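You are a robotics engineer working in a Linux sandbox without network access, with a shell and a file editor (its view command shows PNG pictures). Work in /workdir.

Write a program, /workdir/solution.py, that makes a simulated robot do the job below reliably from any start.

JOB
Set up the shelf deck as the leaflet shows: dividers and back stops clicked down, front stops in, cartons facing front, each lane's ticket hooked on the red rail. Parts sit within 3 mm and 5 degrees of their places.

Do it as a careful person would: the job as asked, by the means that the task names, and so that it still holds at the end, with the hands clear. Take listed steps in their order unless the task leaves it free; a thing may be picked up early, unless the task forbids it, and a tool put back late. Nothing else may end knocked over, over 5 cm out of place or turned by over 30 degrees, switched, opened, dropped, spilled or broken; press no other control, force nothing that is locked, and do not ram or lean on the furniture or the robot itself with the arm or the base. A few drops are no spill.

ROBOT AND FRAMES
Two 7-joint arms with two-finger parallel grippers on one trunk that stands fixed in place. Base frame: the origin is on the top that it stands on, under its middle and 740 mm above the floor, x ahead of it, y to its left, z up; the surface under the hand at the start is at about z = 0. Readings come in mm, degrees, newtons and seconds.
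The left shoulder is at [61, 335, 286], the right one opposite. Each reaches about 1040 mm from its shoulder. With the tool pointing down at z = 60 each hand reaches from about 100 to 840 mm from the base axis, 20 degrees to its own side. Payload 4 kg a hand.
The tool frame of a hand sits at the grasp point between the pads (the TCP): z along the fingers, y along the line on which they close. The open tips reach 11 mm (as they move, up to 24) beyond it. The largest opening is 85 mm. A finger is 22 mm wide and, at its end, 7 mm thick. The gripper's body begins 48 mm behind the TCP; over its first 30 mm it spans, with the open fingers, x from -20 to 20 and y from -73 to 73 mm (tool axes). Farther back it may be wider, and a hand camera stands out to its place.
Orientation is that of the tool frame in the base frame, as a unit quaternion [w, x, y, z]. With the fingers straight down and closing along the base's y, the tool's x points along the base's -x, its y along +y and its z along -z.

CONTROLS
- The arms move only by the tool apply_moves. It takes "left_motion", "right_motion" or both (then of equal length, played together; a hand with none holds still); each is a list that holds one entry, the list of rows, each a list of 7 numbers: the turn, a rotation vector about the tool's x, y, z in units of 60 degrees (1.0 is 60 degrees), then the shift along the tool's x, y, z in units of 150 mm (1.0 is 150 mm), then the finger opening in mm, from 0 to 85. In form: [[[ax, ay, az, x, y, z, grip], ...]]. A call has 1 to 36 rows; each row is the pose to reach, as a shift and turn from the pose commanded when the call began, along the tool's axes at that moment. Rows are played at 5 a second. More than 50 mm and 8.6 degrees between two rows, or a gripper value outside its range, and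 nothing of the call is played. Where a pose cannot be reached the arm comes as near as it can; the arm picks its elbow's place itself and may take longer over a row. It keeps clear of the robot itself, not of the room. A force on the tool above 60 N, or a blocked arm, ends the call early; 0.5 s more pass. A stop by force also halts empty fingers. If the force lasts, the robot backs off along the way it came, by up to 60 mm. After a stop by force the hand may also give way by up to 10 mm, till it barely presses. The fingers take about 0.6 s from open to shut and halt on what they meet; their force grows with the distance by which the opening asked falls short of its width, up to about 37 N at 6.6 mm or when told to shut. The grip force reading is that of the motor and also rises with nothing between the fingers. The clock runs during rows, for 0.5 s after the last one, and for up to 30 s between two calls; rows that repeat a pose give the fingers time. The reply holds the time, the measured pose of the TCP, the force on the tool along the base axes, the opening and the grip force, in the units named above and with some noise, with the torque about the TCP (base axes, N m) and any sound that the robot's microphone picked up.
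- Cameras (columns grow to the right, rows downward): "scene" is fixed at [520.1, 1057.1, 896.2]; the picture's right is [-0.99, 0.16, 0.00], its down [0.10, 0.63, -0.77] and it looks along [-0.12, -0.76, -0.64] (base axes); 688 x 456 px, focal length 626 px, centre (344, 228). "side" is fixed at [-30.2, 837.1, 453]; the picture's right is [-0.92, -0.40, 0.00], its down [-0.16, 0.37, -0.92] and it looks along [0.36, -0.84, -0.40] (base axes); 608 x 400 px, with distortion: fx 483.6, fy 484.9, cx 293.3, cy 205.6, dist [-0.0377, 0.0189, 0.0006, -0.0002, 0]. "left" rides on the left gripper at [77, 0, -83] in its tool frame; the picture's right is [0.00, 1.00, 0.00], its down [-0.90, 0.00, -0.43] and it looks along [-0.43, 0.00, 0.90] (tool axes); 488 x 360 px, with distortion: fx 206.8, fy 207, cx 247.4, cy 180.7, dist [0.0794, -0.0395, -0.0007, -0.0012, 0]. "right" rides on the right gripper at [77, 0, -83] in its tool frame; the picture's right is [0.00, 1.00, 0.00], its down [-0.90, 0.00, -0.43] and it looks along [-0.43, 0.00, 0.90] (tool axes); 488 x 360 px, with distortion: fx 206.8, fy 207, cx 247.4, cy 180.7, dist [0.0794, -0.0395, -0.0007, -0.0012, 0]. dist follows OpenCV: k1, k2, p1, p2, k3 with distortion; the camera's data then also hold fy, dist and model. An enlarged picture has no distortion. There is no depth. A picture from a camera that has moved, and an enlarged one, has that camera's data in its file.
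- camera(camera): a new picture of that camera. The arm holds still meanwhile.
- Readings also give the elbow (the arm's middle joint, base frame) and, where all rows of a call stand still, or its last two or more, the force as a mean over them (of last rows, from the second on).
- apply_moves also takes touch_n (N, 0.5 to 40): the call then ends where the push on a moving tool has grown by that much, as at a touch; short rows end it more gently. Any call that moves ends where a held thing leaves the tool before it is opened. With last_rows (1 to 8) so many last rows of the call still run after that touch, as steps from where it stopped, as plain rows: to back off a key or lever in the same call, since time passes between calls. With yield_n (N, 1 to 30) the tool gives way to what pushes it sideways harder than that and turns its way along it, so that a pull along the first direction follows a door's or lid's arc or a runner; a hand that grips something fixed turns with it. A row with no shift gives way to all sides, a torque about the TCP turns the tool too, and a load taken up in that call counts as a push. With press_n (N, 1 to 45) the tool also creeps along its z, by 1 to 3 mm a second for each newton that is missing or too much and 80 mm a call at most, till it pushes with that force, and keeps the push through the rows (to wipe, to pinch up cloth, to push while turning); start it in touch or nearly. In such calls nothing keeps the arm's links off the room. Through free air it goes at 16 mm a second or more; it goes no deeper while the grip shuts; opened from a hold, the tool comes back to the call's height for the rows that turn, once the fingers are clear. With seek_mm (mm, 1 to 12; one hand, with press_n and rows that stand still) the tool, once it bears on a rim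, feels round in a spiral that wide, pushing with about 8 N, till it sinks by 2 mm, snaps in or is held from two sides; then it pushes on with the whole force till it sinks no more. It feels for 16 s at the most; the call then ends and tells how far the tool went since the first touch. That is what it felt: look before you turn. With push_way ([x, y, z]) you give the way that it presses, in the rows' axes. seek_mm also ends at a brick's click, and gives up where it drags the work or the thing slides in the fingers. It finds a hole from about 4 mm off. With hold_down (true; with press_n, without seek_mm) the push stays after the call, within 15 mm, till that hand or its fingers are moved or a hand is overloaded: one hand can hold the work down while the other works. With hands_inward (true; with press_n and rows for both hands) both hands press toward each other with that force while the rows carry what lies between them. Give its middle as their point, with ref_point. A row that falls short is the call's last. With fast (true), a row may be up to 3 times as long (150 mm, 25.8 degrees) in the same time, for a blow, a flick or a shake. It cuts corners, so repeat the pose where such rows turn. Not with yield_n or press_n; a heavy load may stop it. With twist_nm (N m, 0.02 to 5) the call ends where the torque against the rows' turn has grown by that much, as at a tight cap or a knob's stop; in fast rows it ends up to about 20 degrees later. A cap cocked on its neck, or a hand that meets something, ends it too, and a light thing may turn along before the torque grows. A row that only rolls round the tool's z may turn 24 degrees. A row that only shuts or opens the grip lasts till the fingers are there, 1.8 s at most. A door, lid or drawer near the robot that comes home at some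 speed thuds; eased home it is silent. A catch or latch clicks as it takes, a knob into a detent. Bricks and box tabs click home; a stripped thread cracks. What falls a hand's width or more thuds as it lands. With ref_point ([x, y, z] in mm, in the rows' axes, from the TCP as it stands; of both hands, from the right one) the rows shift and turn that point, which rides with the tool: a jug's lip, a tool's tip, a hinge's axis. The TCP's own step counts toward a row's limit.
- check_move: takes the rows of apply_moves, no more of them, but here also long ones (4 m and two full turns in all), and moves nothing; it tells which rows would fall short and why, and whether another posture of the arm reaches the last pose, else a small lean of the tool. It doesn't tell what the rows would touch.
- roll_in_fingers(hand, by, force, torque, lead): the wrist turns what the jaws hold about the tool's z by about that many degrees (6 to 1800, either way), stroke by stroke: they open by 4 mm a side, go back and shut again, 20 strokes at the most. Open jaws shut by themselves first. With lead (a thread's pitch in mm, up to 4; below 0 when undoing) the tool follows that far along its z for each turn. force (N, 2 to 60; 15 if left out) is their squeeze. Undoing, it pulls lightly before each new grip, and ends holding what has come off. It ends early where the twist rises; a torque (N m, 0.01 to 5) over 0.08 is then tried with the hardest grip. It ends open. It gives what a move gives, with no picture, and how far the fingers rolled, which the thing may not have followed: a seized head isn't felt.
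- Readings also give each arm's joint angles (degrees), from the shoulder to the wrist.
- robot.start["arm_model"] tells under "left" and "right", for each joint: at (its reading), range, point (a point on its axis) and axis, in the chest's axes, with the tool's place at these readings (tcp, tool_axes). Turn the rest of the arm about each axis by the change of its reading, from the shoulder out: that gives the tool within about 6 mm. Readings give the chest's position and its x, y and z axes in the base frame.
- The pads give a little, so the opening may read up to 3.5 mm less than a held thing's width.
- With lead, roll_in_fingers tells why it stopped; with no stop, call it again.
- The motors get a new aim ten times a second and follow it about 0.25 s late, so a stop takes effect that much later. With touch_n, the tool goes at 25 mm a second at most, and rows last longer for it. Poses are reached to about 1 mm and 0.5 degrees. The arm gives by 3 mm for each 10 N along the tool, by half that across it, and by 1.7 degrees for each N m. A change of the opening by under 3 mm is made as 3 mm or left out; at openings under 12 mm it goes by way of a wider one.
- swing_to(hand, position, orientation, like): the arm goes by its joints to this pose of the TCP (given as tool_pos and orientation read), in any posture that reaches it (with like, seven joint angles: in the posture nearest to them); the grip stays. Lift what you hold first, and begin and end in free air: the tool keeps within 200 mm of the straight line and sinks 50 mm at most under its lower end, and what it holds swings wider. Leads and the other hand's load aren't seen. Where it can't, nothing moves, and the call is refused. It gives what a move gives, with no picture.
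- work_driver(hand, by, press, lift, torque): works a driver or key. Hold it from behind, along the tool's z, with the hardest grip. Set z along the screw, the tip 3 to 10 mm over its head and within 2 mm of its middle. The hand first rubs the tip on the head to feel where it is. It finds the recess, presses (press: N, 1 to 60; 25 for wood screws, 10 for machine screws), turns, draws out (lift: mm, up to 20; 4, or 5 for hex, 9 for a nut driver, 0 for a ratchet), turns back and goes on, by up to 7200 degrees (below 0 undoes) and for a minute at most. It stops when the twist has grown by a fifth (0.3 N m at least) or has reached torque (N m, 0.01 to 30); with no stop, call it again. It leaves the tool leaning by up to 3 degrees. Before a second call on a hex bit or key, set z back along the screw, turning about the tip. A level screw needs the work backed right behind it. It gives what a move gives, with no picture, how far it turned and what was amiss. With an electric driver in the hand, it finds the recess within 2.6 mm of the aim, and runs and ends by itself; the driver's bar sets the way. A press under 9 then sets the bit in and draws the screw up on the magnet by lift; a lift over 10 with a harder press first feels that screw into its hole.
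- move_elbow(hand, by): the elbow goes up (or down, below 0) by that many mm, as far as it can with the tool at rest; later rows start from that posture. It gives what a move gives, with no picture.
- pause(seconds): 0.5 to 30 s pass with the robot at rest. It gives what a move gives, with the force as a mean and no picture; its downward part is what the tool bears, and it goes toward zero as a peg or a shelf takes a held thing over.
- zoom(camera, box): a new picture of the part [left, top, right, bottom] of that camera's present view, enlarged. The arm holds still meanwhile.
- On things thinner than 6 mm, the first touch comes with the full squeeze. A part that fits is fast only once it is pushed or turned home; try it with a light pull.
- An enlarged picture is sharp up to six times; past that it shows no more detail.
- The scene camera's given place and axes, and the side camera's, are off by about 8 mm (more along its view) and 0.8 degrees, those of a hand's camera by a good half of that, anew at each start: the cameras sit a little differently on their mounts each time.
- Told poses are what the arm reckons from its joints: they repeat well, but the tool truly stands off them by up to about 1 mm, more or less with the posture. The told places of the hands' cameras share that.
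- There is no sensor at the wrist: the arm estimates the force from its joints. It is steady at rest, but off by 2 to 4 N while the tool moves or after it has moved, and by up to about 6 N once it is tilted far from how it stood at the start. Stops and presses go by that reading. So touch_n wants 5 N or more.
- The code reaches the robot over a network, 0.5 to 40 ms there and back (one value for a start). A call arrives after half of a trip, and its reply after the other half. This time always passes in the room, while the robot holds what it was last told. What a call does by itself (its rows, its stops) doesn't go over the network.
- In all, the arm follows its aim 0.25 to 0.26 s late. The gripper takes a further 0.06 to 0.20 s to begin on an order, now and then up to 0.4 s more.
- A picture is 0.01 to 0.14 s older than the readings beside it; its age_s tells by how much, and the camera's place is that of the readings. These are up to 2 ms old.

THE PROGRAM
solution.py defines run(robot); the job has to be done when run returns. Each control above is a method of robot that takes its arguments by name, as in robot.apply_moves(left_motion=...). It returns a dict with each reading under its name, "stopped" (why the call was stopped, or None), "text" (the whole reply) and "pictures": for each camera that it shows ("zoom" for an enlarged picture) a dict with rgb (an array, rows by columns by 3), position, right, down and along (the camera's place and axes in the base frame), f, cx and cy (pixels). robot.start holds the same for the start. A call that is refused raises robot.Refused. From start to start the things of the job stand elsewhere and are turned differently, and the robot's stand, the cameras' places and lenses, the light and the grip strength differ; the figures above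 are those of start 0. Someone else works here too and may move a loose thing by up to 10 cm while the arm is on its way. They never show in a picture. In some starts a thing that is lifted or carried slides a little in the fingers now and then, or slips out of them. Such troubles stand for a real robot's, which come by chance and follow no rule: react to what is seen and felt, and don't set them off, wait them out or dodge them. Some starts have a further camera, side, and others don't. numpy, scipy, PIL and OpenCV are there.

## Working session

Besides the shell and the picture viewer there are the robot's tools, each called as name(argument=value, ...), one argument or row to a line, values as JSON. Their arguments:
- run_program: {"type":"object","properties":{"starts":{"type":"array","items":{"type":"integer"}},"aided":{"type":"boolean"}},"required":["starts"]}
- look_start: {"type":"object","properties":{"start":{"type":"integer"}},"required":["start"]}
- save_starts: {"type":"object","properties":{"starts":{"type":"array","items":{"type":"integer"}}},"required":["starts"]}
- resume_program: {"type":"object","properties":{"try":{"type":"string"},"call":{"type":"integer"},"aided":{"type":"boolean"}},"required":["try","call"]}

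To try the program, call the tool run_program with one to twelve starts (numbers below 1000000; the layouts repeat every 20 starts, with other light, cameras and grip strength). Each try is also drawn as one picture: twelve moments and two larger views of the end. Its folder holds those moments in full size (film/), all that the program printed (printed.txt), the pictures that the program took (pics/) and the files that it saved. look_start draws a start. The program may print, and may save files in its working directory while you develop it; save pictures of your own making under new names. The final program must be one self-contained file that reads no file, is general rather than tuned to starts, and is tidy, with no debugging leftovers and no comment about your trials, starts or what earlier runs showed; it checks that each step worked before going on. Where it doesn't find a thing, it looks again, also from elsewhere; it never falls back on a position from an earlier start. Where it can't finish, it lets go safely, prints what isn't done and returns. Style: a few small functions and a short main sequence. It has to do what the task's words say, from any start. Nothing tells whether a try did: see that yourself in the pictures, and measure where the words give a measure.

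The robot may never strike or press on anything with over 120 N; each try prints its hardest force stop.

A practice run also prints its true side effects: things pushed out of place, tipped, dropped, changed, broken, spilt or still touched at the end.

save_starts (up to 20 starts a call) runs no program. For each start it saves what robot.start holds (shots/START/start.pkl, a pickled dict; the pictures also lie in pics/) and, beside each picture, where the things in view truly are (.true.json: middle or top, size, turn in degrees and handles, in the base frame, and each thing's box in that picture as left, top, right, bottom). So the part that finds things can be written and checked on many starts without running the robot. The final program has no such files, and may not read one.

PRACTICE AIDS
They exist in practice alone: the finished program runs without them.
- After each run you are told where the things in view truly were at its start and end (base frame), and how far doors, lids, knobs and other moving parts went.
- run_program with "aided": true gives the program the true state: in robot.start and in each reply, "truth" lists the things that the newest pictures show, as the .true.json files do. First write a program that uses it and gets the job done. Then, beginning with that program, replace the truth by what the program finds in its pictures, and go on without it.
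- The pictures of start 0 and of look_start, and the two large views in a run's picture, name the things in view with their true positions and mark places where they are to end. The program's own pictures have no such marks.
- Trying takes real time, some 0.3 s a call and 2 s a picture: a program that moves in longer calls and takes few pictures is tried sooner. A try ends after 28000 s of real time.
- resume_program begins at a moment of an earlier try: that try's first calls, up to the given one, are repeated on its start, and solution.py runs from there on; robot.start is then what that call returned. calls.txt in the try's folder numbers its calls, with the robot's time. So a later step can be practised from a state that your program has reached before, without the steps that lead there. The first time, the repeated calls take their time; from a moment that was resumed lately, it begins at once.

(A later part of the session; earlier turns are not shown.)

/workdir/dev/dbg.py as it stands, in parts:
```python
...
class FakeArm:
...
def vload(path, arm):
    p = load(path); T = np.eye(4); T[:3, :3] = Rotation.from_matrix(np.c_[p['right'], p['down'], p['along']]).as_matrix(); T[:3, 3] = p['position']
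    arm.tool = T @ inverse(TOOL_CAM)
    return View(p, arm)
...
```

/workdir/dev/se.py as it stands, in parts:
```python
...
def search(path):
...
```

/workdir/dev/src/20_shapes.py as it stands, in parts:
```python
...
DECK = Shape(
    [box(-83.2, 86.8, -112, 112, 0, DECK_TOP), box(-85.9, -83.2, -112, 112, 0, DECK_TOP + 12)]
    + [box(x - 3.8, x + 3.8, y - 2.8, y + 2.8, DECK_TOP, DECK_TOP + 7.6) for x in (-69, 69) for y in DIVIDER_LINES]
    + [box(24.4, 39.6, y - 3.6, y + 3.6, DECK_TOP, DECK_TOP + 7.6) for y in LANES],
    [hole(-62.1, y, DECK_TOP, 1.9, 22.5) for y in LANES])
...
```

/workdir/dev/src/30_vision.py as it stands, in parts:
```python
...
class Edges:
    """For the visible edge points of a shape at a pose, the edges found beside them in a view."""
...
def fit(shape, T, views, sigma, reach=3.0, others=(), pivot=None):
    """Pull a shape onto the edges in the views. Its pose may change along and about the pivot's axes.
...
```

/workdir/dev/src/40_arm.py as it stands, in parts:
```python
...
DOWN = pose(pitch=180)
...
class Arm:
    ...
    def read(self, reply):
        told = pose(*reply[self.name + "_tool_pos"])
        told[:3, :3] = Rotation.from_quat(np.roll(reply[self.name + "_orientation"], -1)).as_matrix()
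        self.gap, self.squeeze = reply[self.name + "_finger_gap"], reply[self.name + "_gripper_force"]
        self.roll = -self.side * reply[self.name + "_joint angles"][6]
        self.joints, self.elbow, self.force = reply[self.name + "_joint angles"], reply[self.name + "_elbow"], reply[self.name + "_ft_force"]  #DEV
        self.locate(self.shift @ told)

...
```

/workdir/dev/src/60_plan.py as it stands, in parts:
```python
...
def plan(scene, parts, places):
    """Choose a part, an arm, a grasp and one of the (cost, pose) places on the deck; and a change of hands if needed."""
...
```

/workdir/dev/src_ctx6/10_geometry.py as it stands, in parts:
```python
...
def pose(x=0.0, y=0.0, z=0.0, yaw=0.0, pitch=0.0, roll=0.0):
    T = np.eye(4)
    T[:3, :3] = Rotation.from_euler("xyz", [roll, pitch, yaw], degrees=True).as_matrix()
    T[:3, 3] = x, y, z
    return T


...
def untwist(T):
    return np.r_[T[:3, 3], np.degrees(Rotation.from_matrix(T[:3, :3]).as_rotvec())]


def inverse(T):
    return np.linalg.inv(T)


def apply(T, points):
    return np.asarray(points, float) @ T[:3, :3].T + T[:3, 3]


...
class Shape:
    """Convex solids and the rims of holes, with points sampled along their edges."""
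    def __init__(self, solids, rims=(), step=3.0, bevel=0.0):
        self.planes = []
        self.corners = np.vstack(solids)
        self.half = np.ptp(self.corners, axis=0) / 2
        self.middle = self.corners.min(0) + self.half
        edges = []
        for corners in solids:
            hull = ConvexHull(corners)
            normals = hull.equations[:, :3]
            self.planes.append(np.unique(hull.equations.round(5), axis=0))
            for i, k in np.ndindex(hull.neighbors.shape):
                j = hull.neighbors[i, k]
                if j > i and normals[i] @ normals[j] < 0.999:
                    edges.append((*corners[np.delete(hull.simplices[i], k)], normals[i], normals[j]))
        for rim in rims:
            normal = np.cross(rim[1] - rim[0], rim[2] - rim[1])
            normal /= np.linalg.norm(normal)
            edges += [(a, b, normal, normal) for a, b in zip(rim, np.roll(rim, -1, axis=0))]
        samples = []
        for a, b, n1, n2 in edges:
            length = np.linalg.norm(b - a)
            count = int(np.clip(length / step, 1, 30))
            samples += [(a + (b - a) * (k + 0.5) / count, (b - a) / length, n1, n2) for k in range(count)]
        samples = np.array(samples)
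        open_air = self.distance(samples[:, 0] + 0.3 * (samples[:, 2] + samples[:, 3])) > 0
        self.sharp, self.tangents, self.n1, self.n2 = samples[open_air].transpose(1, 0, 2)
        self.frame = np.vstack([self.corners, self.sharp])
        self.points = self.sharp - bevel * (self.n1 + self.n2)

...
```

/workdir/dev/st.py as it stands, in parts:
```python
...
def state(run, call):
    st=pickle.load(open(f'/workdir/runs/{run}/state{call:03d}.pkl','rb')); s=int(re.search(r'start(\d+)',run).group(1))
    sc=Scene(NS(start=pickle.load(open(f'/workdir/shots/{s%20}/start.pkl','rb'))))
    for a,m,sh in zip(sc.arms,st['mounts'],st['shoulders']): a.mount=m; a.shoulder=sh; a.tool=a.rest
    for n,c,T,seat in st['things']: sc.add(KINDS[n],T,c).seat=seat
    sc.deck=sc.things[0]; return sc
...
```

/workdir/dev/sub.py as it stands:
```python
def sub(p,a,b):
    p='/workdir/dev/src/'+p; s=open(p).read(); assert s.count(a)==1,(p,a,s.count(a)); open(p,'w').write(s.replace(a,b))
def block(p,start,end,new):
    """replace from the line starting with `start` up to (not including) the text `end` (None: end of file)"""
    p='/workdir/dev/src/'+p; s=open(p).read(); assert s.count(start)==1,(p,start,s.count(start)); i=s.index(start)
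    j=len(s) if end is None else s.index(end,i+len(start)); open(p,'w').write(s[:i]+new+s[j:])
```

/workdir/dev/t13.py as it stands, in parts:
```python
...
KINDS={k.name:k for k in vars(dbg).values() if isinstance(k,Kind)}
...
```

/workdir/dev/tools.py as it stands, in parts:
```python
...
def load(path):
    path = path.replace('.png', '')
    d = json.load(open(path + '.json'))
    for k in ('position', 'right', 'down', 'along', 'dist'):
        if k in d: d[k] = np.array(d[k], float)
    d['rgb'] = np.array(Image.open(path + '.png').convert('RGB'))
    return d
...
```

View /workdir/view/a.png

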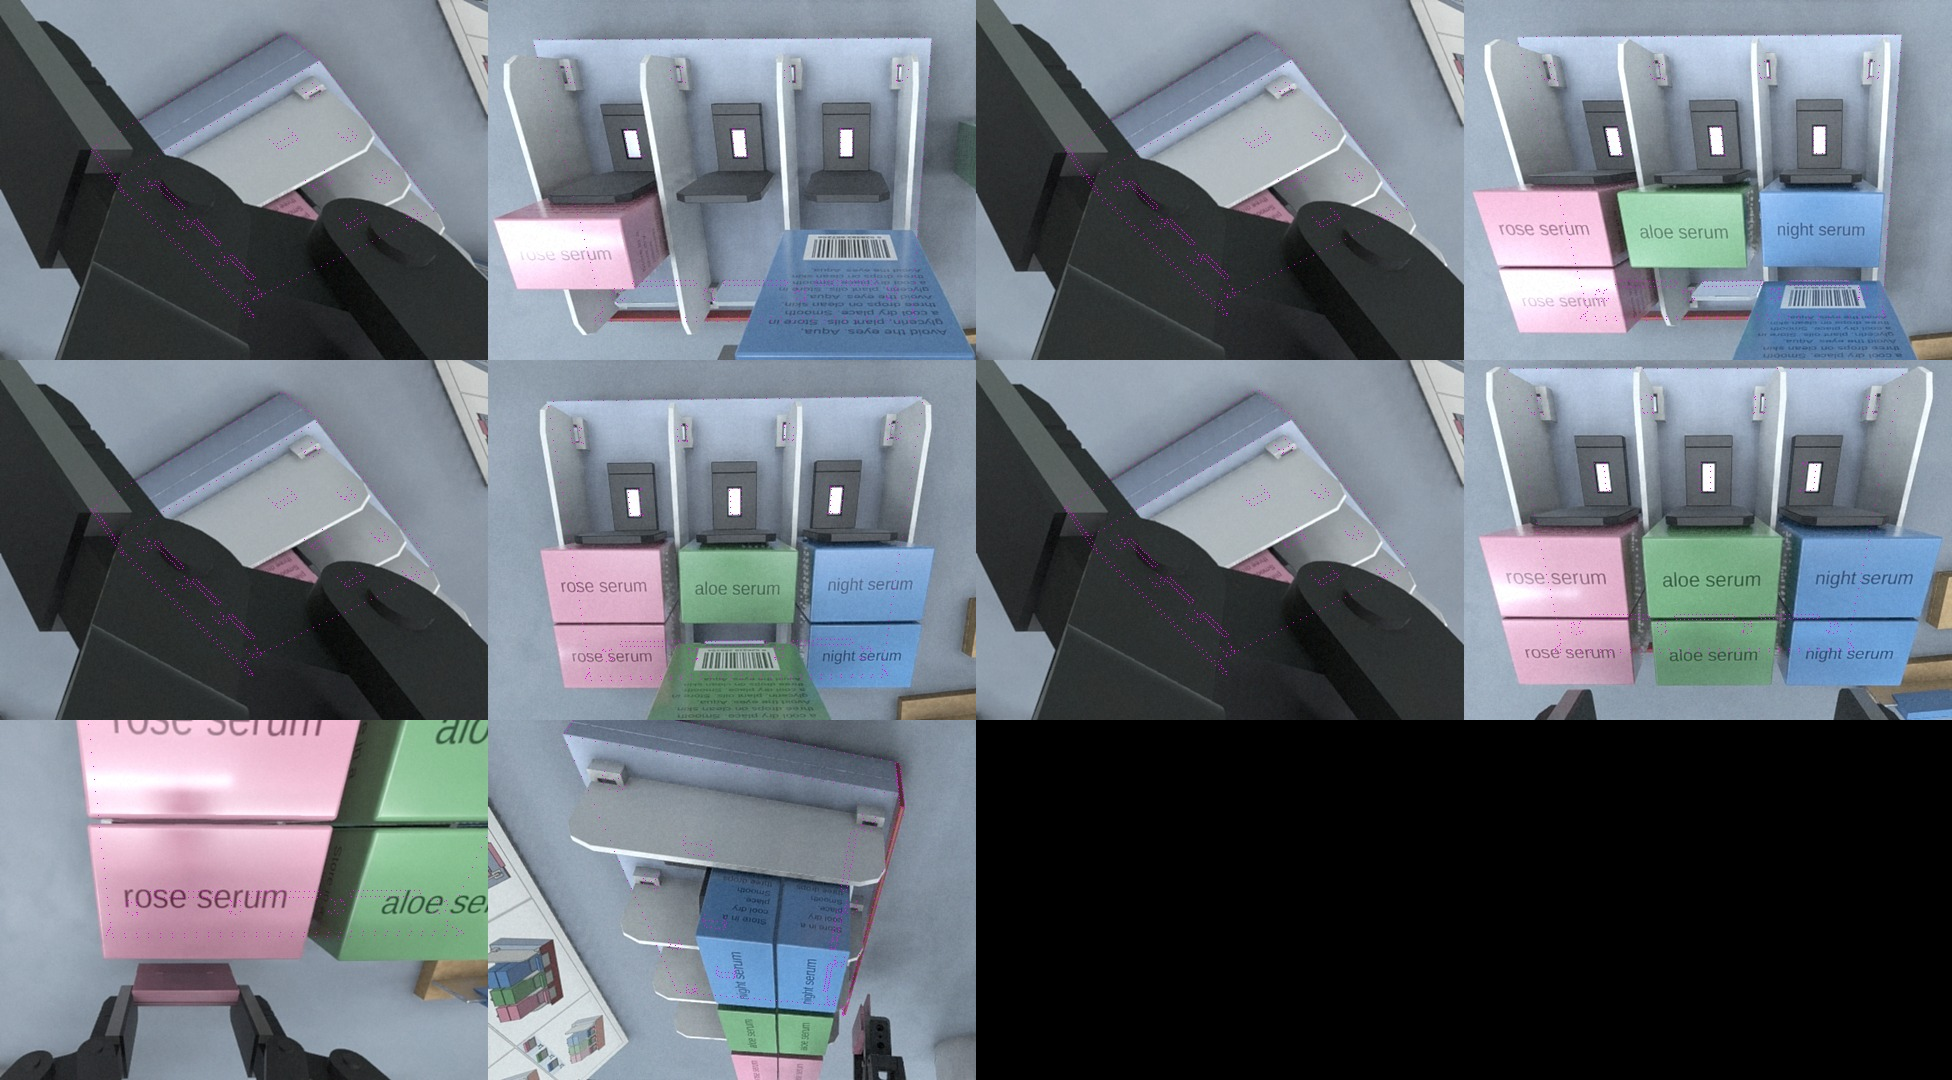

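```bash
cd /workdir && cp -r dev/src dev/src_ctx7 && python3 - <<'EOF'
import sys; sys.path.insert(0,'dev')
from sub import *
sub('10_geometry.py','''        self.planes = []
        self.corners''','''        self.solids, self.planes = solids, []
        self.corners''')
EOF
cat >> dev/picks.py <<'EOF'
def bearings(run):
    """each look at the deck: its views (with no shifts), the things, and the log's quality"""
    d=f'/workdir/runs/{run}'
    calls=[int(l.split()[0]) for l in open(d+'/calls.txt') if l.strip().endswith('zoom')]
    fs=sorted(glob.glob(d+'/pics/*_zoom.png'),key=lambda f:int(f.split('/')[-1].split('_')[0]))
    if len(calls)!=len(fs): return
    pic=dict(zip(calls,fs)); states=sorted(int(re.findall(r'state(\d+)',f)[0]) for f in glob.glob(d+'/state*.pkl'))
    L=open(d+'/log.txt').read().splitlines()
    for n,l in enumerate(L):
        if m:=re.search(r' plan (divider|back stop|front stop|carton|ticket) \w+ \[(.*?)\] (left|right) total \S+ w (\S+) pick \[(.*?)\] put \[(.*?)\] (HANDOVER)?',l): plan=m
        if m:=re.search(r'c(\d+) .*  bearings (\d) ([\d.]+)',l):
            c=int(m[1]); names=[x[1] for k in L[n+1:n+4] if (x:=re.search(r'anchor (\w+)',k))][:int(m[2])]
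            after=next((k for k in L[n+1:] if '  hold' in k or '  sits' in k or 'TROUBLE' in k),'')
            if len(names)!=int(m[2]) or plan[7] or 'TROUBLE' in after: continue
            sits='  sits' in after
            later=[k for k in states if k>c]
            if sits and not later: continue
            s=later[0] if sits else max(k for k in states if k<=c); st=pickle.load(open(f'{d}/state{s:03d}.pkl','rb'))
            arms={nm:FakeArm(st['mounts'][nm=='right']) for nm in names}; files=dict(zip(names,[pic[c-len(names)+1+i] for i in range(len(names))]))
            for nm in names: vload(files[nm],arms[nm])
            things=[NS(kind=KINDS[k],shape=KINDS[k].shape,pose=T,seat=seat) for k,_,T,seat in st['things']]
            if not sits and plan[3] in arms:
                P=pose(*map(float,plan[2].split())); t=min(things,key=lambda t:np.linalg.norm((t.pose-P)[:3,3]))
                t.pose=arms[plan[3]].tool@inverse(inverse(P)@pose(*map(float,plan[5].split()))@inverse(DOWN)); arms[plan[3]].gap=float(plan[4])
            if len(names)==2: arms['left'].other,arms['right'].other=arms['right'],arms['left']
            yield c,plan[1],names,[vload(files[nm],arms[nm]) for nm in names],things
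def joined(bodies): return Shape([apply(T,s) for shape,T in bodies for s in shape.solids])
EOF
cat > dev/t43.py <<'EOF'
from picks import *
from multiprocessing import Pool
def one(run):
    out=[]; cache={}
    st=pickle.load(open(sorted(glob.glob(f'/workdir/runs/{run}/state*.pkl'),key=lambda f:int(re.findall(r'state(\d+)',f)[0]))[0],'rb')); D0=st['things'][0][2]
    for c,kind,names,views,things in bearings(run):
        if kind not in('carton','ticket','front stop'): continue
        fixed=[t for t in things if t.seat is not None and t.kind.clicks]
        if len(fixed) not in cache: cache[len(fixed)]=joined([(DECK,np.eye(4))]+[(t.shape,t.seat) for t in fixed])
        for nm,v in zip(names,views):
            row=[]
            for shape,others in ((DECK,things[1:]),(cache[len(fixed)],[t for t in things[1:] if not any(t is f for f in fixed)])):
                others=[(t.shape,t.pose) for t in others]
                t0=time.time(); T,q=fit(shape,D0,[v],(3,3,0,0,0,1),3,others); row+=[*untwist(inverse(D0)@T)[[0,1,5]],q,Edges(shape,T,v,1,others).count,time.time()-t0]
            out.append((run,c,kind,nm,np.array(row)))
    return out
runs=[f.split('/')[-1] for p in sys.argv[1:] for f in sorted(glob.glob(f'/workdir/runs/{p}*'))]
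R=sum(Pool(2).map(one,runs,1),[]); pickle.dump(R,open('/tmp/t43.pkl','wb'))
for k in ('front stop','carton','ticket'):
    a=np.array([r[4] for r in R if r[2]==k])
    for o in (0,6):
        g=a[(a[:,o+3]>0.55)&(a[:,o+4]>20)][:,o:o+6]
        print(k,'joined' if o else 'deck  ',len(a),len(g),'rms',np.sqrt((g[:,:3]**2).mean(0)),'max',abs(g[:,:3]).max(0),'q',np.percentile(a[:,o+3],[5,10,25,50,90]),'n',np.percentile(g[:,4],[5,50]),'t',g[:,5].mean().round(2))
for r in R:
    if r[0].endswith('48') and r[1]>760: print(*r)
EOF
cd dev && time python3 t43.py 021
```

```text
front stop deck   40 40 rms [0.34 0.62 0.08] max [0.65 1.26 0.18] q [0.68 0.72 0.76 0.84 0.95] n [108.6 171. ] t 0.09
front stop joined 40 40 rms [0.49 0.53 0.11] max [1.11 0.93 0.25] q [0.62 0.64 0.67 0.7  0.72] n [ 766.55 1082.5 ] t 0.26
carton deck   46 43 rms [1.11 0.8  0.12] max [2.03 1.57 0.3 ] q [0.74 0.75 0.85 0.91 0.99] n [30.7 88. ] t 0.09
carton joined 46 44 rms [1.09 1.12 0.13] max [2.   2.33 0.25] q [0.6  0.63 0.68 0.72 0.74] n [118.15 686.  ] t 0.25
ticket deck   26 23 rms [0.48 0.4  0.09] max [1.21 0.84 0.19] q [0.   0.41 0.85 0.94 0.98] n [ 52.3 137. ] t 0.09
ticket joined 26 23 rms [0.46 0.38 0.1 ] max [1.2  0.92 0.26] q [0.   0.28 0.59 0.65 0.73] n [192.3 625. ] t 0.24
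021_start48 769 carton left [ -1.55  -1.57  -0.16   0.78  60.     0.09  -1.53   2.1   -0.21   0.72 192.     0.23]
021_start48 769 carton right [ -0.08  -0.08   0.02   0.92 196.     0.09  -0.33  -0.09  -0.03   0.73 686.     0.25]
021_start48 777 carton left [ -1.56  -1.5   -0.21   0.73  60.     0.09  -1.57   2.18  -0.19   0.73 192.     0.23]
021_start48 777 carton right [  -0.07   -0.33   -0.02    0.91  206.      0.09   -0.34   -0.28   -0.02    0.67 1030.      0.25]
021_start48 792 carton left [ -1.47  -1.56  -0.2    0.75  61.     0.09  -1.48   2.03  -0.16   0.72 192.     0.23]
021_start48 792 carton right [  -0.09    0.14   -0.01    0.9    88.      0.09   -0.2     0.04   -0.      0.74 1025.      0.26]
021_start48 800 carton left [ -1.55  -1.47  -0.22   0.75  60.     0.09  -1.54   2.13  -0.17   0.72 192.     0.24]
021_start48 800 carton right [  0.03   0.39  -0.03   0.97  90.     0.09  -0.13   0.3   -0.03   0.73 967.     0.26]
021_start48 815 carton left [ -1.56  -1.48  -0.18   0.75  60.     0.09  -1.53   2.17  -0.18   0.72 192.     0.24]
021_start48 815 carton right [ -0.05   0.05   0.09   0.94 157.     0.09  -0.29  -0.01  -0.04   0.7  814.     0.25]
021_start48 823 carton left [ -1.46  -1.48  -0.2    0.72  61.     0.09  -1.46   2.12  -0.18   0.72 192.     0.24]
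021_start48 823 carton right [ -0.02  -0.04   0.07   0.93 146.     0.09  -0.24  -0.18  -0.05   0.66 915.     0.26]
021_start48 880 carton left [ -1.99  -1.3   -0.23   0.74  58.     0.09  -2.     2.2   -0.16   0.74 202.     0.25]
021_start48 880 carton right [  0.01   0.44  -0.02   1.    73.     0.09  -0.04   0.37  -0.01   0.75 787.     0.26]
021_start48 888 carton left [ -1.97  -1.21  -0.2    0.78  58.     0.09  -1.98   2.33  -0.17   0.72 201.     0.24]
021_start48 888 carton right [ -0.13   0.44   0.01   1.    61.     0.09  -0.22   0.28   0.03   0.74 822.     0.26]
021_start48 903 carton left [ -1.95  -1.32  -0.21   0.81  58.     0.09  -1.95   2.15  -0.17   0.72 202.     0.24]
021_start48 903 carton right [ -0.06  -0.     0.01   1.    30.     0.09  -0.09  -0.02  -0.03   0.75 709.     0.25]
021_start48 911 carton left [ -1.97  -1.24  -0.2    0.79  58.     0.09  -1.97   2.3   -0.18   0.72 201.     0.26]
021_start48 911 carton right [ -0.23  -0.     0.01   0.97  29.     0.09  -0.3    0.26  -0.     0.75 778.     0.26]
021_start48 933 ticket left [0.   0.   0.   0.   0.   0.02 0.   0.   0.   0.   1.   0.06]
021_start48 933 ticket right [ -0.06   0.45   0.05   0.87 167.     0.09  -0.19   0.54   0.     0.64 727.     0.26]
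021_start48 942 ticket left [ -0.34  -0.05  -0.12   0.94  52.     0.09  -0.34  -0.13  -0.26   0.81 170.     0.25]
021_start48 942 ticket right [ -0.33   0.46   0.19   0.86 146.     0.09  -0.33   0.56   0.03   0.64 705.     0.26]
021_start48 1082 ticket left [0.   0.   0.   0.   0.   0.02 0.   0.   0.   0.   1.   0.06]
021_start48 1082 ticket right [ -0.35   0.63   0.03   0.91 143.     0.09  -0.5    0.92   0.04   0.65 625.     0.25]
real	0m26.480s
user	0m41.680s
sys	0m0.309s
```

```bash
cd /workdir && cat dev/src/50_survey.py dev/src/35_search.py
```

```text
# ---------------------------------------------------------------- finding the things

# Places of the tool (x, y, z, turn) for looking round, in the deck's frame, and whether the deck is in full view.
LOOKOUTS = {"left": [(-20, 50, 300, 0, True), (60, -30, 220, 90, True), (20, 130, 280, 180, True), (-20, 0, 220, 270, True),
                     (10, 330, 280, 250, False), (30, 290, 280, 100, False)],
            "right": [(70, -340, 300, 110, False), (60, -30, 220, 90, True), (20, -130, 280, 180, True), (-70, -240, 300, -160, False),
                      (150, -220, 300, -90, False), (-20, 0, 220, -90, True), (0, -130, 280, -10, True), (100, -300, 300, -40, False)]}
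UPRIGHT = [np.eye(4)]
LANE_COLOURS = ("pink", "green", "blue")


def surroundings(point, radius):
    return point[0] - radius, point[0] + radius, point[1] - radius, point[1] + radius


def spot_deck(views, point, radius):
    """The deck's pose near a point, or None."""
    if views:
        guesses = edge_guesses(DECK, views[:3], surroundings(point, radius), UPRIGHT, range(-32, 33, 4), 8)
        for merit, T in candidates(DECK, *guesses, views, 2, sigma=(10, 10, 10, 1, 1, 5), reach=8):
            note("deck", merit, T)  #DEV
            if merit > 0.3:
                return pose(*T[:2, 3], yaw=heading(T))


def find_deck(scene, arm):
    for x, y in ((330, 120), (400, -80), (450, 300), (520, 100)):
        if get_to(scene, arm, pose(x, y, 300) @ DOWN) and (T := spot_deck([arm.look()], (x, y), 180)) is not None:
            return scene.add(DECKS, T)
    raise Failed("the deck is not in sight")


def calibrate(arm, views, deck):
    """Work out how a hand's camera sits on its mount from views all round the deck. Returns the deck's pose."""
    def errors(x, edges):
        return [e.errors(deck @ twist(x[6:]), e.view.told @ twist(x[:6])) for e in edges]

    x = np.zeros(12)
    for radius, step in ((20, 4), (8, 2), (0, 2)):
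        edges, T = [], deck @ twist(x[6:])
        for view in views:
            near = np.arange(-radius, radius + 1, step)
            poses = spread_over(T[0, 3] + near, T[1, 3] + near, [heading(T)])
            best = poses[edge_scores(DECK, poses, view, step).argmax()]
            edges.append(Edges(DECK, fit(DECK, best, [view], (10, 10, 10, 1, 1, 1), 1.5 * step)[0], view, 0.7))
        for spread in (10, 2, 0.3):
            x = solve(lambda v: np.concatenate(errors(v, edges)), x, (6, 6, 6, 0.6, 0.6, 0.6, 20, 20, 0.3, 0.05, 0.05, 3), spread)
        arm.mount = twist(x[:6])
    misses = [np.median(np.abs(e)) if len(e) else np.inf for e in errors(x, edges)]
    note("mount", arm.name, x[:6], deck @ twist(x[6:]), misses)  #DEV
    if sum(miss < 0.4 for miss in misses) < 3:
        raise Failed(f"the views of the {arm.name} camera do not agree")
    return deck @ twist(x[6:])


def look_round(scene, arm):
    """Whole views of the work from many sides, taken with a camera that is calibrated on the way."""
    views, close = [], []
    for x, y, z, turn, sees_deck in LOOKOUTS[arm.name]:
        if go(scene, arm, scene.deck.pose @ pose(x, y, z, turn) @ DOWN):
            views.append(arm.look())
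            if sees_deck:
                close.append(arm.look(scene.deck.corners, 25))
    scene.deck.pose = calibrate(arm, close, scene.deck.pose)
    return views


def look_about(scene, point, radius, turn=0):
    """Whole views of a place from several sides, and views enlarged to a radius round it."""
    wholes, zooms = [], []
    for tilt, arm in itertools.product((25, 45), [arm for arm in scene.nearest_first(point) if not arm.load]):
        spots = [arm.viewpoint(point, azimuth + turn, tilt, 250 + radius / 2) for azimuth in range(0, 360, 60)]
        spots = [T for T in spots if arm.strain(T) < 8 and gap_between(hand_shape(85), T, scene.bodies(), 15) >= 15]
        for T in sorted(spots, key=lambda T: arm.wrist(T)[1]):
            if len(wholes) < 5 and get_to(scene, arm, T):
                wholes.append(arm.look())
                zooms.append(arm.look([point], radius))
    return wholes, zooms


def leaflet_options(views, area, known):
    """The leaflet's merit and pose. Its panels look much alike, so it is tried all along the line on which it stands."""
    sigma, middle = (10, 10, 0, 0, 0, 3), pose(np.mean(area[:2]), np.mean(area[2:]))
    guesses = edge_guesses(LEAFLET, best_views(LEAFLET, middle, views, 3), area, UPRIGHT, range(-25, 26, 3), 10)
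    for _, T in candidates(LEAFLET, *guesses, views, 3, known, sigma, 10)[:1]:
        for reach in (8, 5):
            close, poses = best_views(LEAFLET, T, views, 6), T @ spread_over([0], range(-210, 211, 3), [0])
            scores = np.mean([edge_scores(LEAFLET, poses, view, 3, 200) for view in close], axis=0)
            T, quality = fit(LEAFLET, poses[scores.argmax()], close, sigma, reach, known)
        yield quality * np.sqrt(scores.max()), T


def spot(kind, colour, count, views, area, rests, known):
    """The poses of up to so many things of a kind, other than the known ones."""
    found = []
    if kind is LEAFLETS:
        options = leaflet_options(views, area, known)
    elif colour is None:
        options = candidates(kind.shape, *edge_guesses(kind.shape, views[:4], area, rests, range(0, 360, 10), 4), views, 8, known)
    else:
        options = candidates(kind.shape, *colour_guesses(kind.shape, colour, views, area, rests, known), views, 2 * count + 3, known)
    for merit, T in options:
        inside = apply(T, kind.shape.probes[0])
        apart = all((shape.distance(apply(inverse(U), inside)) < 3 * (shape is kind.shape)).mean() < 0.25 for shape, U in known)
        note("   option", kind.name, colour, merit, T, apart) if apart else None  #DEV
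        if apart and merit > 0.3 and len(found) < count:
            found.append(T)
            known.append((kind.shape, T))
    return found


def find(scene, kind, colour, count, views, area, rests):
    """Add so many things of a kind to the scene. Where the views don't show them, look again from elsewhere."""
    found = []
    for attempt in range(3):
        found += [scene.add(kind, T, colour) for T in spot(kind, colour, count - len(found), views, area, rests, scene.bodies())]
        if len(found) == count:
            return found
        x0, x1, y0, y1 = area
        for y in np.linspace(y0, y1, 2 * round((y1 - y0) / 400) + 1)[1::2] if attempt < 2 else ():
            views += look_about(scene, ((x0 + x1) / 2, y, 30), 150 - 80 * attempt, 30 * attempt)[0]
    raise Failed(f"a {kind.name} is not in sight")


def face_front(scene, thing, views):
    """Flip a thing's frame to agree with its print in these and earlier views. Returns how sure that is."""
    poses = [thing.pose @ flip for flip in thing.kind.flips]
    if thing.proof is None:
        thing.proof = np.array([0.05 * T[0, 0] + 0.3 * T[2, 2] for T in poses])
    thing.proof += [print_match(thing, T, views, scene.bodies(thing)) for T in poses]
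    best = thing.proof.argmax()
    thing.pose, thing.proof = poses[best], thing.proof[np.arange(len(poses)) ^ best]
    note("   print", thing.kind.name, thing.colour, thing.pose, best, thing.proof)  #DEV
    return thing.proof[0] - thing.proof[1:].max()


def make_sure_of_front(scene, thing, views):
    """Tell a thing's front from its back, with closer looks where the views leave that in doubt."""
    sure = face_front(scene, thing, views)
    for arm, turn in itertools.product(scene.nearest_first(thing.middle), (0, 180, 35, -35, 145, -145)):
        T = arm.viewpoint(thing.middle, heading(thing.pose) + turn, 42, 330)
        if sure < 0.4 and not arm.load and arm.strain(T) < 5 and get_to(scene, arm, T):
            sure = face_front(scene, thing, [arm.look(thing.corners, 15)])


def lane_order(view, leaflet, others):
    """The colours of the lanes from left to right in the leaflet's pictures of the cartons, or None if unclear."""
    y, z = (a.ravel() for a in np.meshgrid(np.arange(-50, 50), np.arange(105, 163)))
    orders = set()
    for panel in (0, -135):
        points = apply(leaflet @ LEAFLET_FACE, np.c_[0 * y, y + panel, z])
        seen = view.shows(points, others)
        if seen.mean() > 0.8:
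            tints = view.lookup(view.log, points[seen]) @ TINTS[:, 1:]
            tints -= np.median(tints, axis=0)
            masks = {c: (np.abs(tints - COLOURS[c][0][1:]) < 1.8 * np.array(COLOURS[c][1][1:])).all(1) for c in LANE_COLOURS}
            note("   panel", panel, [(c, m.sum(), np.median(y[seen][m])) for c, m in masks.items()])  #DEV
            if min(mask.sum() for mask in masks.values()) > 40:
                orders.add(tuple(sorted(masks, key=lambda c: -np.median(y[seen][masks[c]]))))
    return orders.pop() if len(orders) == 1 else None


def read_leaflet(scene, leaflet):
    panels = apply(leaflet.pose @ LEAFLET_FACE, box(0, 0, -190, 55, 100, 170))
    for arm, turn in itertools.product(scene.arms, (10, -10, 25)):
        if get_to(scene, arm, arm.viewpoint(panels.mean(0), heading(leaflet.pose) + turn, 45, 380)):
            order = lane_order(arm.look(panels, 40), leaflet.pose, scene.bodies(leaflet))
            if order:
                return order
    raise Failed("the leaflet cannot be read")


def take_stock(scene, views):
    """Find the leaflet, the racks and all the parts."""
    x, y = scene.deck.pose[:2, 3]
    table = x - 300, x + 340, y - 480, y + 480
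    find(scene, LEAFLETS, None, 1, views, (x + 120, x + 330, y - 250, y + 250), UPRIGHT)
    for colour in LANE_COLOURS:
        find(scene, CARTONS, colour, 2, views, table, UPRIGHT)
    find(scene, DIVIDERS, "grey", 4, views, table, UPRIGHT)
    find(scene, BACK_STOPS, "black", 3, views, table, UPRIGHT + [pose(z=20, pitch=-90)])
    rack, = find(scene, SLOT_RACKS, "wood", 1, views, table, UPRIGHT)
    for along in (-78, 0, 78):
        scene.add(FRONT_STOPS, rack.pose @ pose(0, along, RIDING_HEIGHTS[FRONT_STOPS]))
    rack, = find(scene, HOOK_RACKS, "wood", 1, views, table, UPRIGHT)
    hooked = [pose(z=RIDING_HEIGHTS[TICKETS])]
    tickets = [find(scene, TICKETS, c, 1, views, surroundings(rack.middle, 130), hooked)[0] for c in LANE_COLOURS]
    rack.pose = pose(*np.mean([t.middle for t in tickets], axis=0)[:2], yaw=heading(tickets[0].pose))


def survey(scene):
    """Find everything, and return the colours of the lanes from left to right."""
    scene.things = []
    for arm in sorted(scene.arms, key=lambda arm: -abs(arm.tool[1, 3])):
        arm.mount = np.eye(4)
        arm.swing_to_rest()
    scene.deck = find_deck(scene, scene.left)
    views = look_round(scene, scene.left)
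    park(scene, scene.left)
    views += look_round(scene, scene.right)
    park(scene, scene.right)
    take_stock(scene, views)
    for thing in scene.things:
        if thing.kind.prints:
            make_sure_of_front(scene, thing, views)
    return read_leaflet(scene, scene.things[1])


def survey_until_done(scene):
    for _ in range(2):
        with contextlib.suppress(Failed):
            return survey(scene)
        note("TROUBLE survey")  #DEV
        untangle(scene)
    return survey(scene)
ON_TOP = (5, 5, 0, 0, 0, 5)


def carve(views, images, low, size, step):
    """For a grid of points, the sum of one map from each view at the pixels that show them."""
    volume = np.zeros((size[2], size[1], size[0]), np.float32)
    for view, image in zip(views, images):
        K = np.array([[view.f, 0, view.centre[0]], [0, view.f, view.centre[1]], [0, 0, 1]])
        P = K @ (inverse(view.camera) @ pose(*low))[:3] * [step, step, step, 1]
        for k, layer in enumerate(volume):
            layer += cv2.warpPerspective(image, np.c_[P[:, :2], P[:, 3] + k * P[:, 2]], tuple(size[:2]), flags=cv2.WARP_INVERSE_MAP | 1)
    return volume.T


def colour_volume(views, colour, *grid):
    """For a grid of points, the share of the views that show a colour there."""
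    seen = carve(views, [view.free for view in views], *grid)
    return carve(views, [view.likeness(colour) * view.free for view in views], *grid) / np.maximum(seen, 2.5)


def colour_guesses(shape, colour, views, area, rests, known, step=4.0):
    """The poses at which a shape fills a patch of a colour best. Rests are its ways of lying on the top."""
    inside, outside = shape.probes
    rim = np.ceil(np.linalg.norm(outside - inside[0], axis=1).max() / step).astype(int) + 1
    low = np.array([area[0], area[2], 0]) - step * np.array([rim, rim, 0])
    top = max(apply(rest, outside)[:, 2].max() for rest in rests)
    size = np.array([area[1] - area[0] + 2 * rim * step, area[3] - area[2] + 2 * rim * step, top + 2 * step]) / step
    volume = colour_volume(views, colour, low, size.astype(int), step)
    poses, scores = [], []
    for rest in rests:
        layer = round(apply(rest, inside[0])[2] / step)
        cells = np.argwhere(volume[rim:-rim, rim:-rim, layer] > 0.4) + rim
        cells = np.c_[cells, np.full(len(cells), layer)]
        for other, T in known:
            cells = cells[other.distance(apply(inverse(T), low + step * cells)) > 0]
        for yaw in range(0, 360, 4) if len(cells) else ():
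            T = pose(yaw=yaw) @ rest
            T[:2, 3] -= apply(T, inside[0])[:2]
            shares = []
            for probes in (inside, outside):
                x, y, z = np.rint(apply(T, probes) / step).astype(int).T
                shares.append(volume[cells[:, :1] + x[z >= 0], cells[:, 1:2] + y[z >= 0], z[z >= 0]].mean(1))
            score = shares[0] - 0.7 * shares[1]
            for k in score.argsort()[-150:]:
                poses.append(T + np.outer([*(low + step * cells[k])[:2], 0, 0], [0, 0, 0, 1]))
                scores.append(score[k])
    return np.reshape(poses, (-1, 4, 4)), np.array(scores)


def best_views(shape, T, views, count):
    points = apply(T, shape.probes[0])
    return sorted(views, key=lambda view: -view.lookup(view.free, points).mean() ** 2 * view.f / np.linalg.norm(view.camera[:3, 3] - points[0]))[:count]


def edge_guesses(shape, views, area, rests, yaws, step):
    """Poses all over an area, with how well the edges in the views bear them out."""
    poses = np.vstack([spread_over(np.arange(*area[:2], step), np.arange(*area[2:], step), yaws, rest) for rest in rests])
    return poses, np.mean([edge_scores(shape, poses, view, step) for view in views], axis=0)


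def candidates(shape, poses, scores, views, count, known=(), sigma=ON_TOP, reach=4):
    """Of many guesses, the one that fits best at each of the likeliest places, with its merit; the best come first."""
    middles, scores, found = poses[:, :3] @ [*shape.middle, 1], scores.copy(), []
    while len(found) < count and len(scores) and scores.max() > 0.15:
        distances = np.linalg.norm(middles - middles[scores.argmax()], axis=1)
        near = np.flatnonzero(distances < 22)
        near = near[scores[near].argsort()[-1500:]]
        close = best_views(shape, poses[near[-1]], views, 5)
        edges = np.mean([edge_scores(shape, poses[near], view, reach) for view in close[:4]], axis=0)
        k = near[(scores[near] * edges ** 2).argmax()]
        T, quality = fit(shape, poses[k], close, sigma, reach, known, pose(*middles[k]))
        found.append((quality * np.sqrt(max(scores[k], 0)), T))
        scores[distances < 16] = 0
    return sorted(found, key=lambda f: -f[0])


def edges_in_space(views, known, low, size, step):
    """Grid cells off the known bodies in which the views' edges meet, with the edges' direction and weight there."""
    cells = np.argwhere(carve(views, [view.contours[0] for view in views], low, size, step) > 1.5)
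    points, planes = low + step * cells, np.zeros((len(cells), 3, 3))
    for view in views:
        strength, angle = (view.lookup(image, points) for image in view.contours)
        q, across = apply(inverse(view.camera), points), np.c_[np.cos(angle), np.sin(angle)]
        normals = np.c_[across, -(across * q[:, :2]).sum(1) / q[:, 2]] @ view.camera[:3, :3].T
        planes += np.sqrt(strength)[:, None, None] * normals[:, :, None] * normals[:, None] / (normals ** 2).sum(1)[:, None, None]
    values, vectors = np.linalg.eigh(planes)
    weights = np.clip(values.sum(1) - 2, 0, None) ** 2 * np.exp(-values[:, 0] / 0.008)
    use = np.flatnonzero(weights > 0.1)
    for shape, T in known:
        use = use[shape.distance(apply(inverse(T), points[use])) > 1.5]
    return cells[use], vectors[use, :, 0], weights[use]


def tumbled_guesses(shape, views, known, point, radius, step, count=80000):
    """Poses of any tilt near a point that lay one of a shape's edges along an edge in space; the likeliest of them."""
    low, size = np.array([point[0] - radius, point[1] - radius, 1]), (np.array([2 * radius, 2 * radius, 180]) / step).astype(int)
    cells, directions, weights = edges_in_space(views, known, low, size, step)
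    if not len(cells):
        return np.zeros((0, 4, 4))
    volume = np.zeros(size + 2, np.float32)
    volume[tuple(cells.T + 1)] = np.minimum(weights, 3)
    volume = ndimage.gaussian_filter(ndimage.maximum_filter(volume, 2), 1)
    random = np.random.default_rng(0)
    k, j = random.choice(len(cells), count, p=weights / weights.sum()), random.choice(len(shape.points), count)

    def frames(x):
        y = np.cross(x, random.normal(size=x.shape))
        y /= np.linalg.norm(y, axis=1, keepdims=True)
        return np.stack([x, y, np.cross(x, y)], 1)

    poses = np.tile(np.eye(4), (count, 1, 1))
    poses[:, :3, :3] = frames(directions[k] * random.choice([-1, 1], (count, 1))).transpose(0, 2, 1) @ frames(shape.tangents[j])
    poses[:, :3, 3] = low + step * cells[k] - np.einsum("nij,nj->ni", poses[:, :3, :3], shape.points[j])
    poses = poses[(poses[:, 2, :3] @ shape.corners.T).min(1) + poses[:, 2, 3] > -6]
    outline = random.choice(shape.points, 60) @ poses[:, :3, :3].transpose(0, 2, 1) + poses[:, None, :3, 3]
    scores = volume[tuple(np.rint((outline - low) / step + 1).astype(int).clip(0, size + 1).T)].mean(0)
    return poses[scores.argsort()[-3000:]]


def sharpen(shape, poses, views, count):
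    """Shake many guesses into line with the edges in the views, and return some of the best that differ."""
    random, middle = np.random.default_rng(0), pose(*shape.middle)
    for tolerance in (5, 4, 3, 2, 2):
        scores = np.mean([edge_scores(shape, poses, view, tolerance, 60) for view in views], axis=0)
        outlines, best = shape.points[::len(shape.points) // 12] @ poses[:, :3, :3].transpose(0, 2, 1) + poses[:, None, :3, 3], []
        while len(best) < 2 * count * tolerance and scores.max() > 0:
            best.append(poses[scores.argmax()])
            scores[np.linalg.norm(outlines - outlines[scores.argmax()], axis=2).mean(1) < 6] = 0
        shakes = random.normal(0, 0.4 * tolerance, (80, 6)) * np.repeat([1, 60 / np.linalg.norm(shape.half)], 3)
        shakes = np.array([middle @ twist(v) @ inverse(middle) for v in shakes] + [np.eye(4)])
        poses = (np.reshape(best, (-1, 1, 4, 4)) @ shakes).reshape(-1, 4, 4)
    return best[:count]


def print_match(thing, T, views, others):
    """How well the white labels on a thing at a pose show in the views: below 0 where they should and don't."""
    total = 0.0
    for (points, normal, marked, contrast), view in itertools.product(thing.kind.prints, views):
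        points = apply(T, points)
        ray = view.camera[:3, 3] - points.mean(0)
        facing = T[:3, :3] @ normal @ ray / np.linalg.norm(ray)
        seen = view.shows(points, others) if facing > 0.2 else np.zeros(len(points), bool)
        if min((seen & marked).sum(), (seen & ~marked).sum()) > 30:
            fading = np.subtract(COLOURS["grey"][0], COLOURS[thing.colour][0])[1:]
            pale = view.lookup(view.log, points) @ TINTS @ np.r_[0.6, fading / (fading @ fading)]
            step = pale[seen & marked].mean() - pale[seen & ~marked].mean()
            total += facing * seen.mean() * (min(step / contrast, step / 2.2 / (pale[seen].std() + 0.01)) - 0.3)
    return total
```

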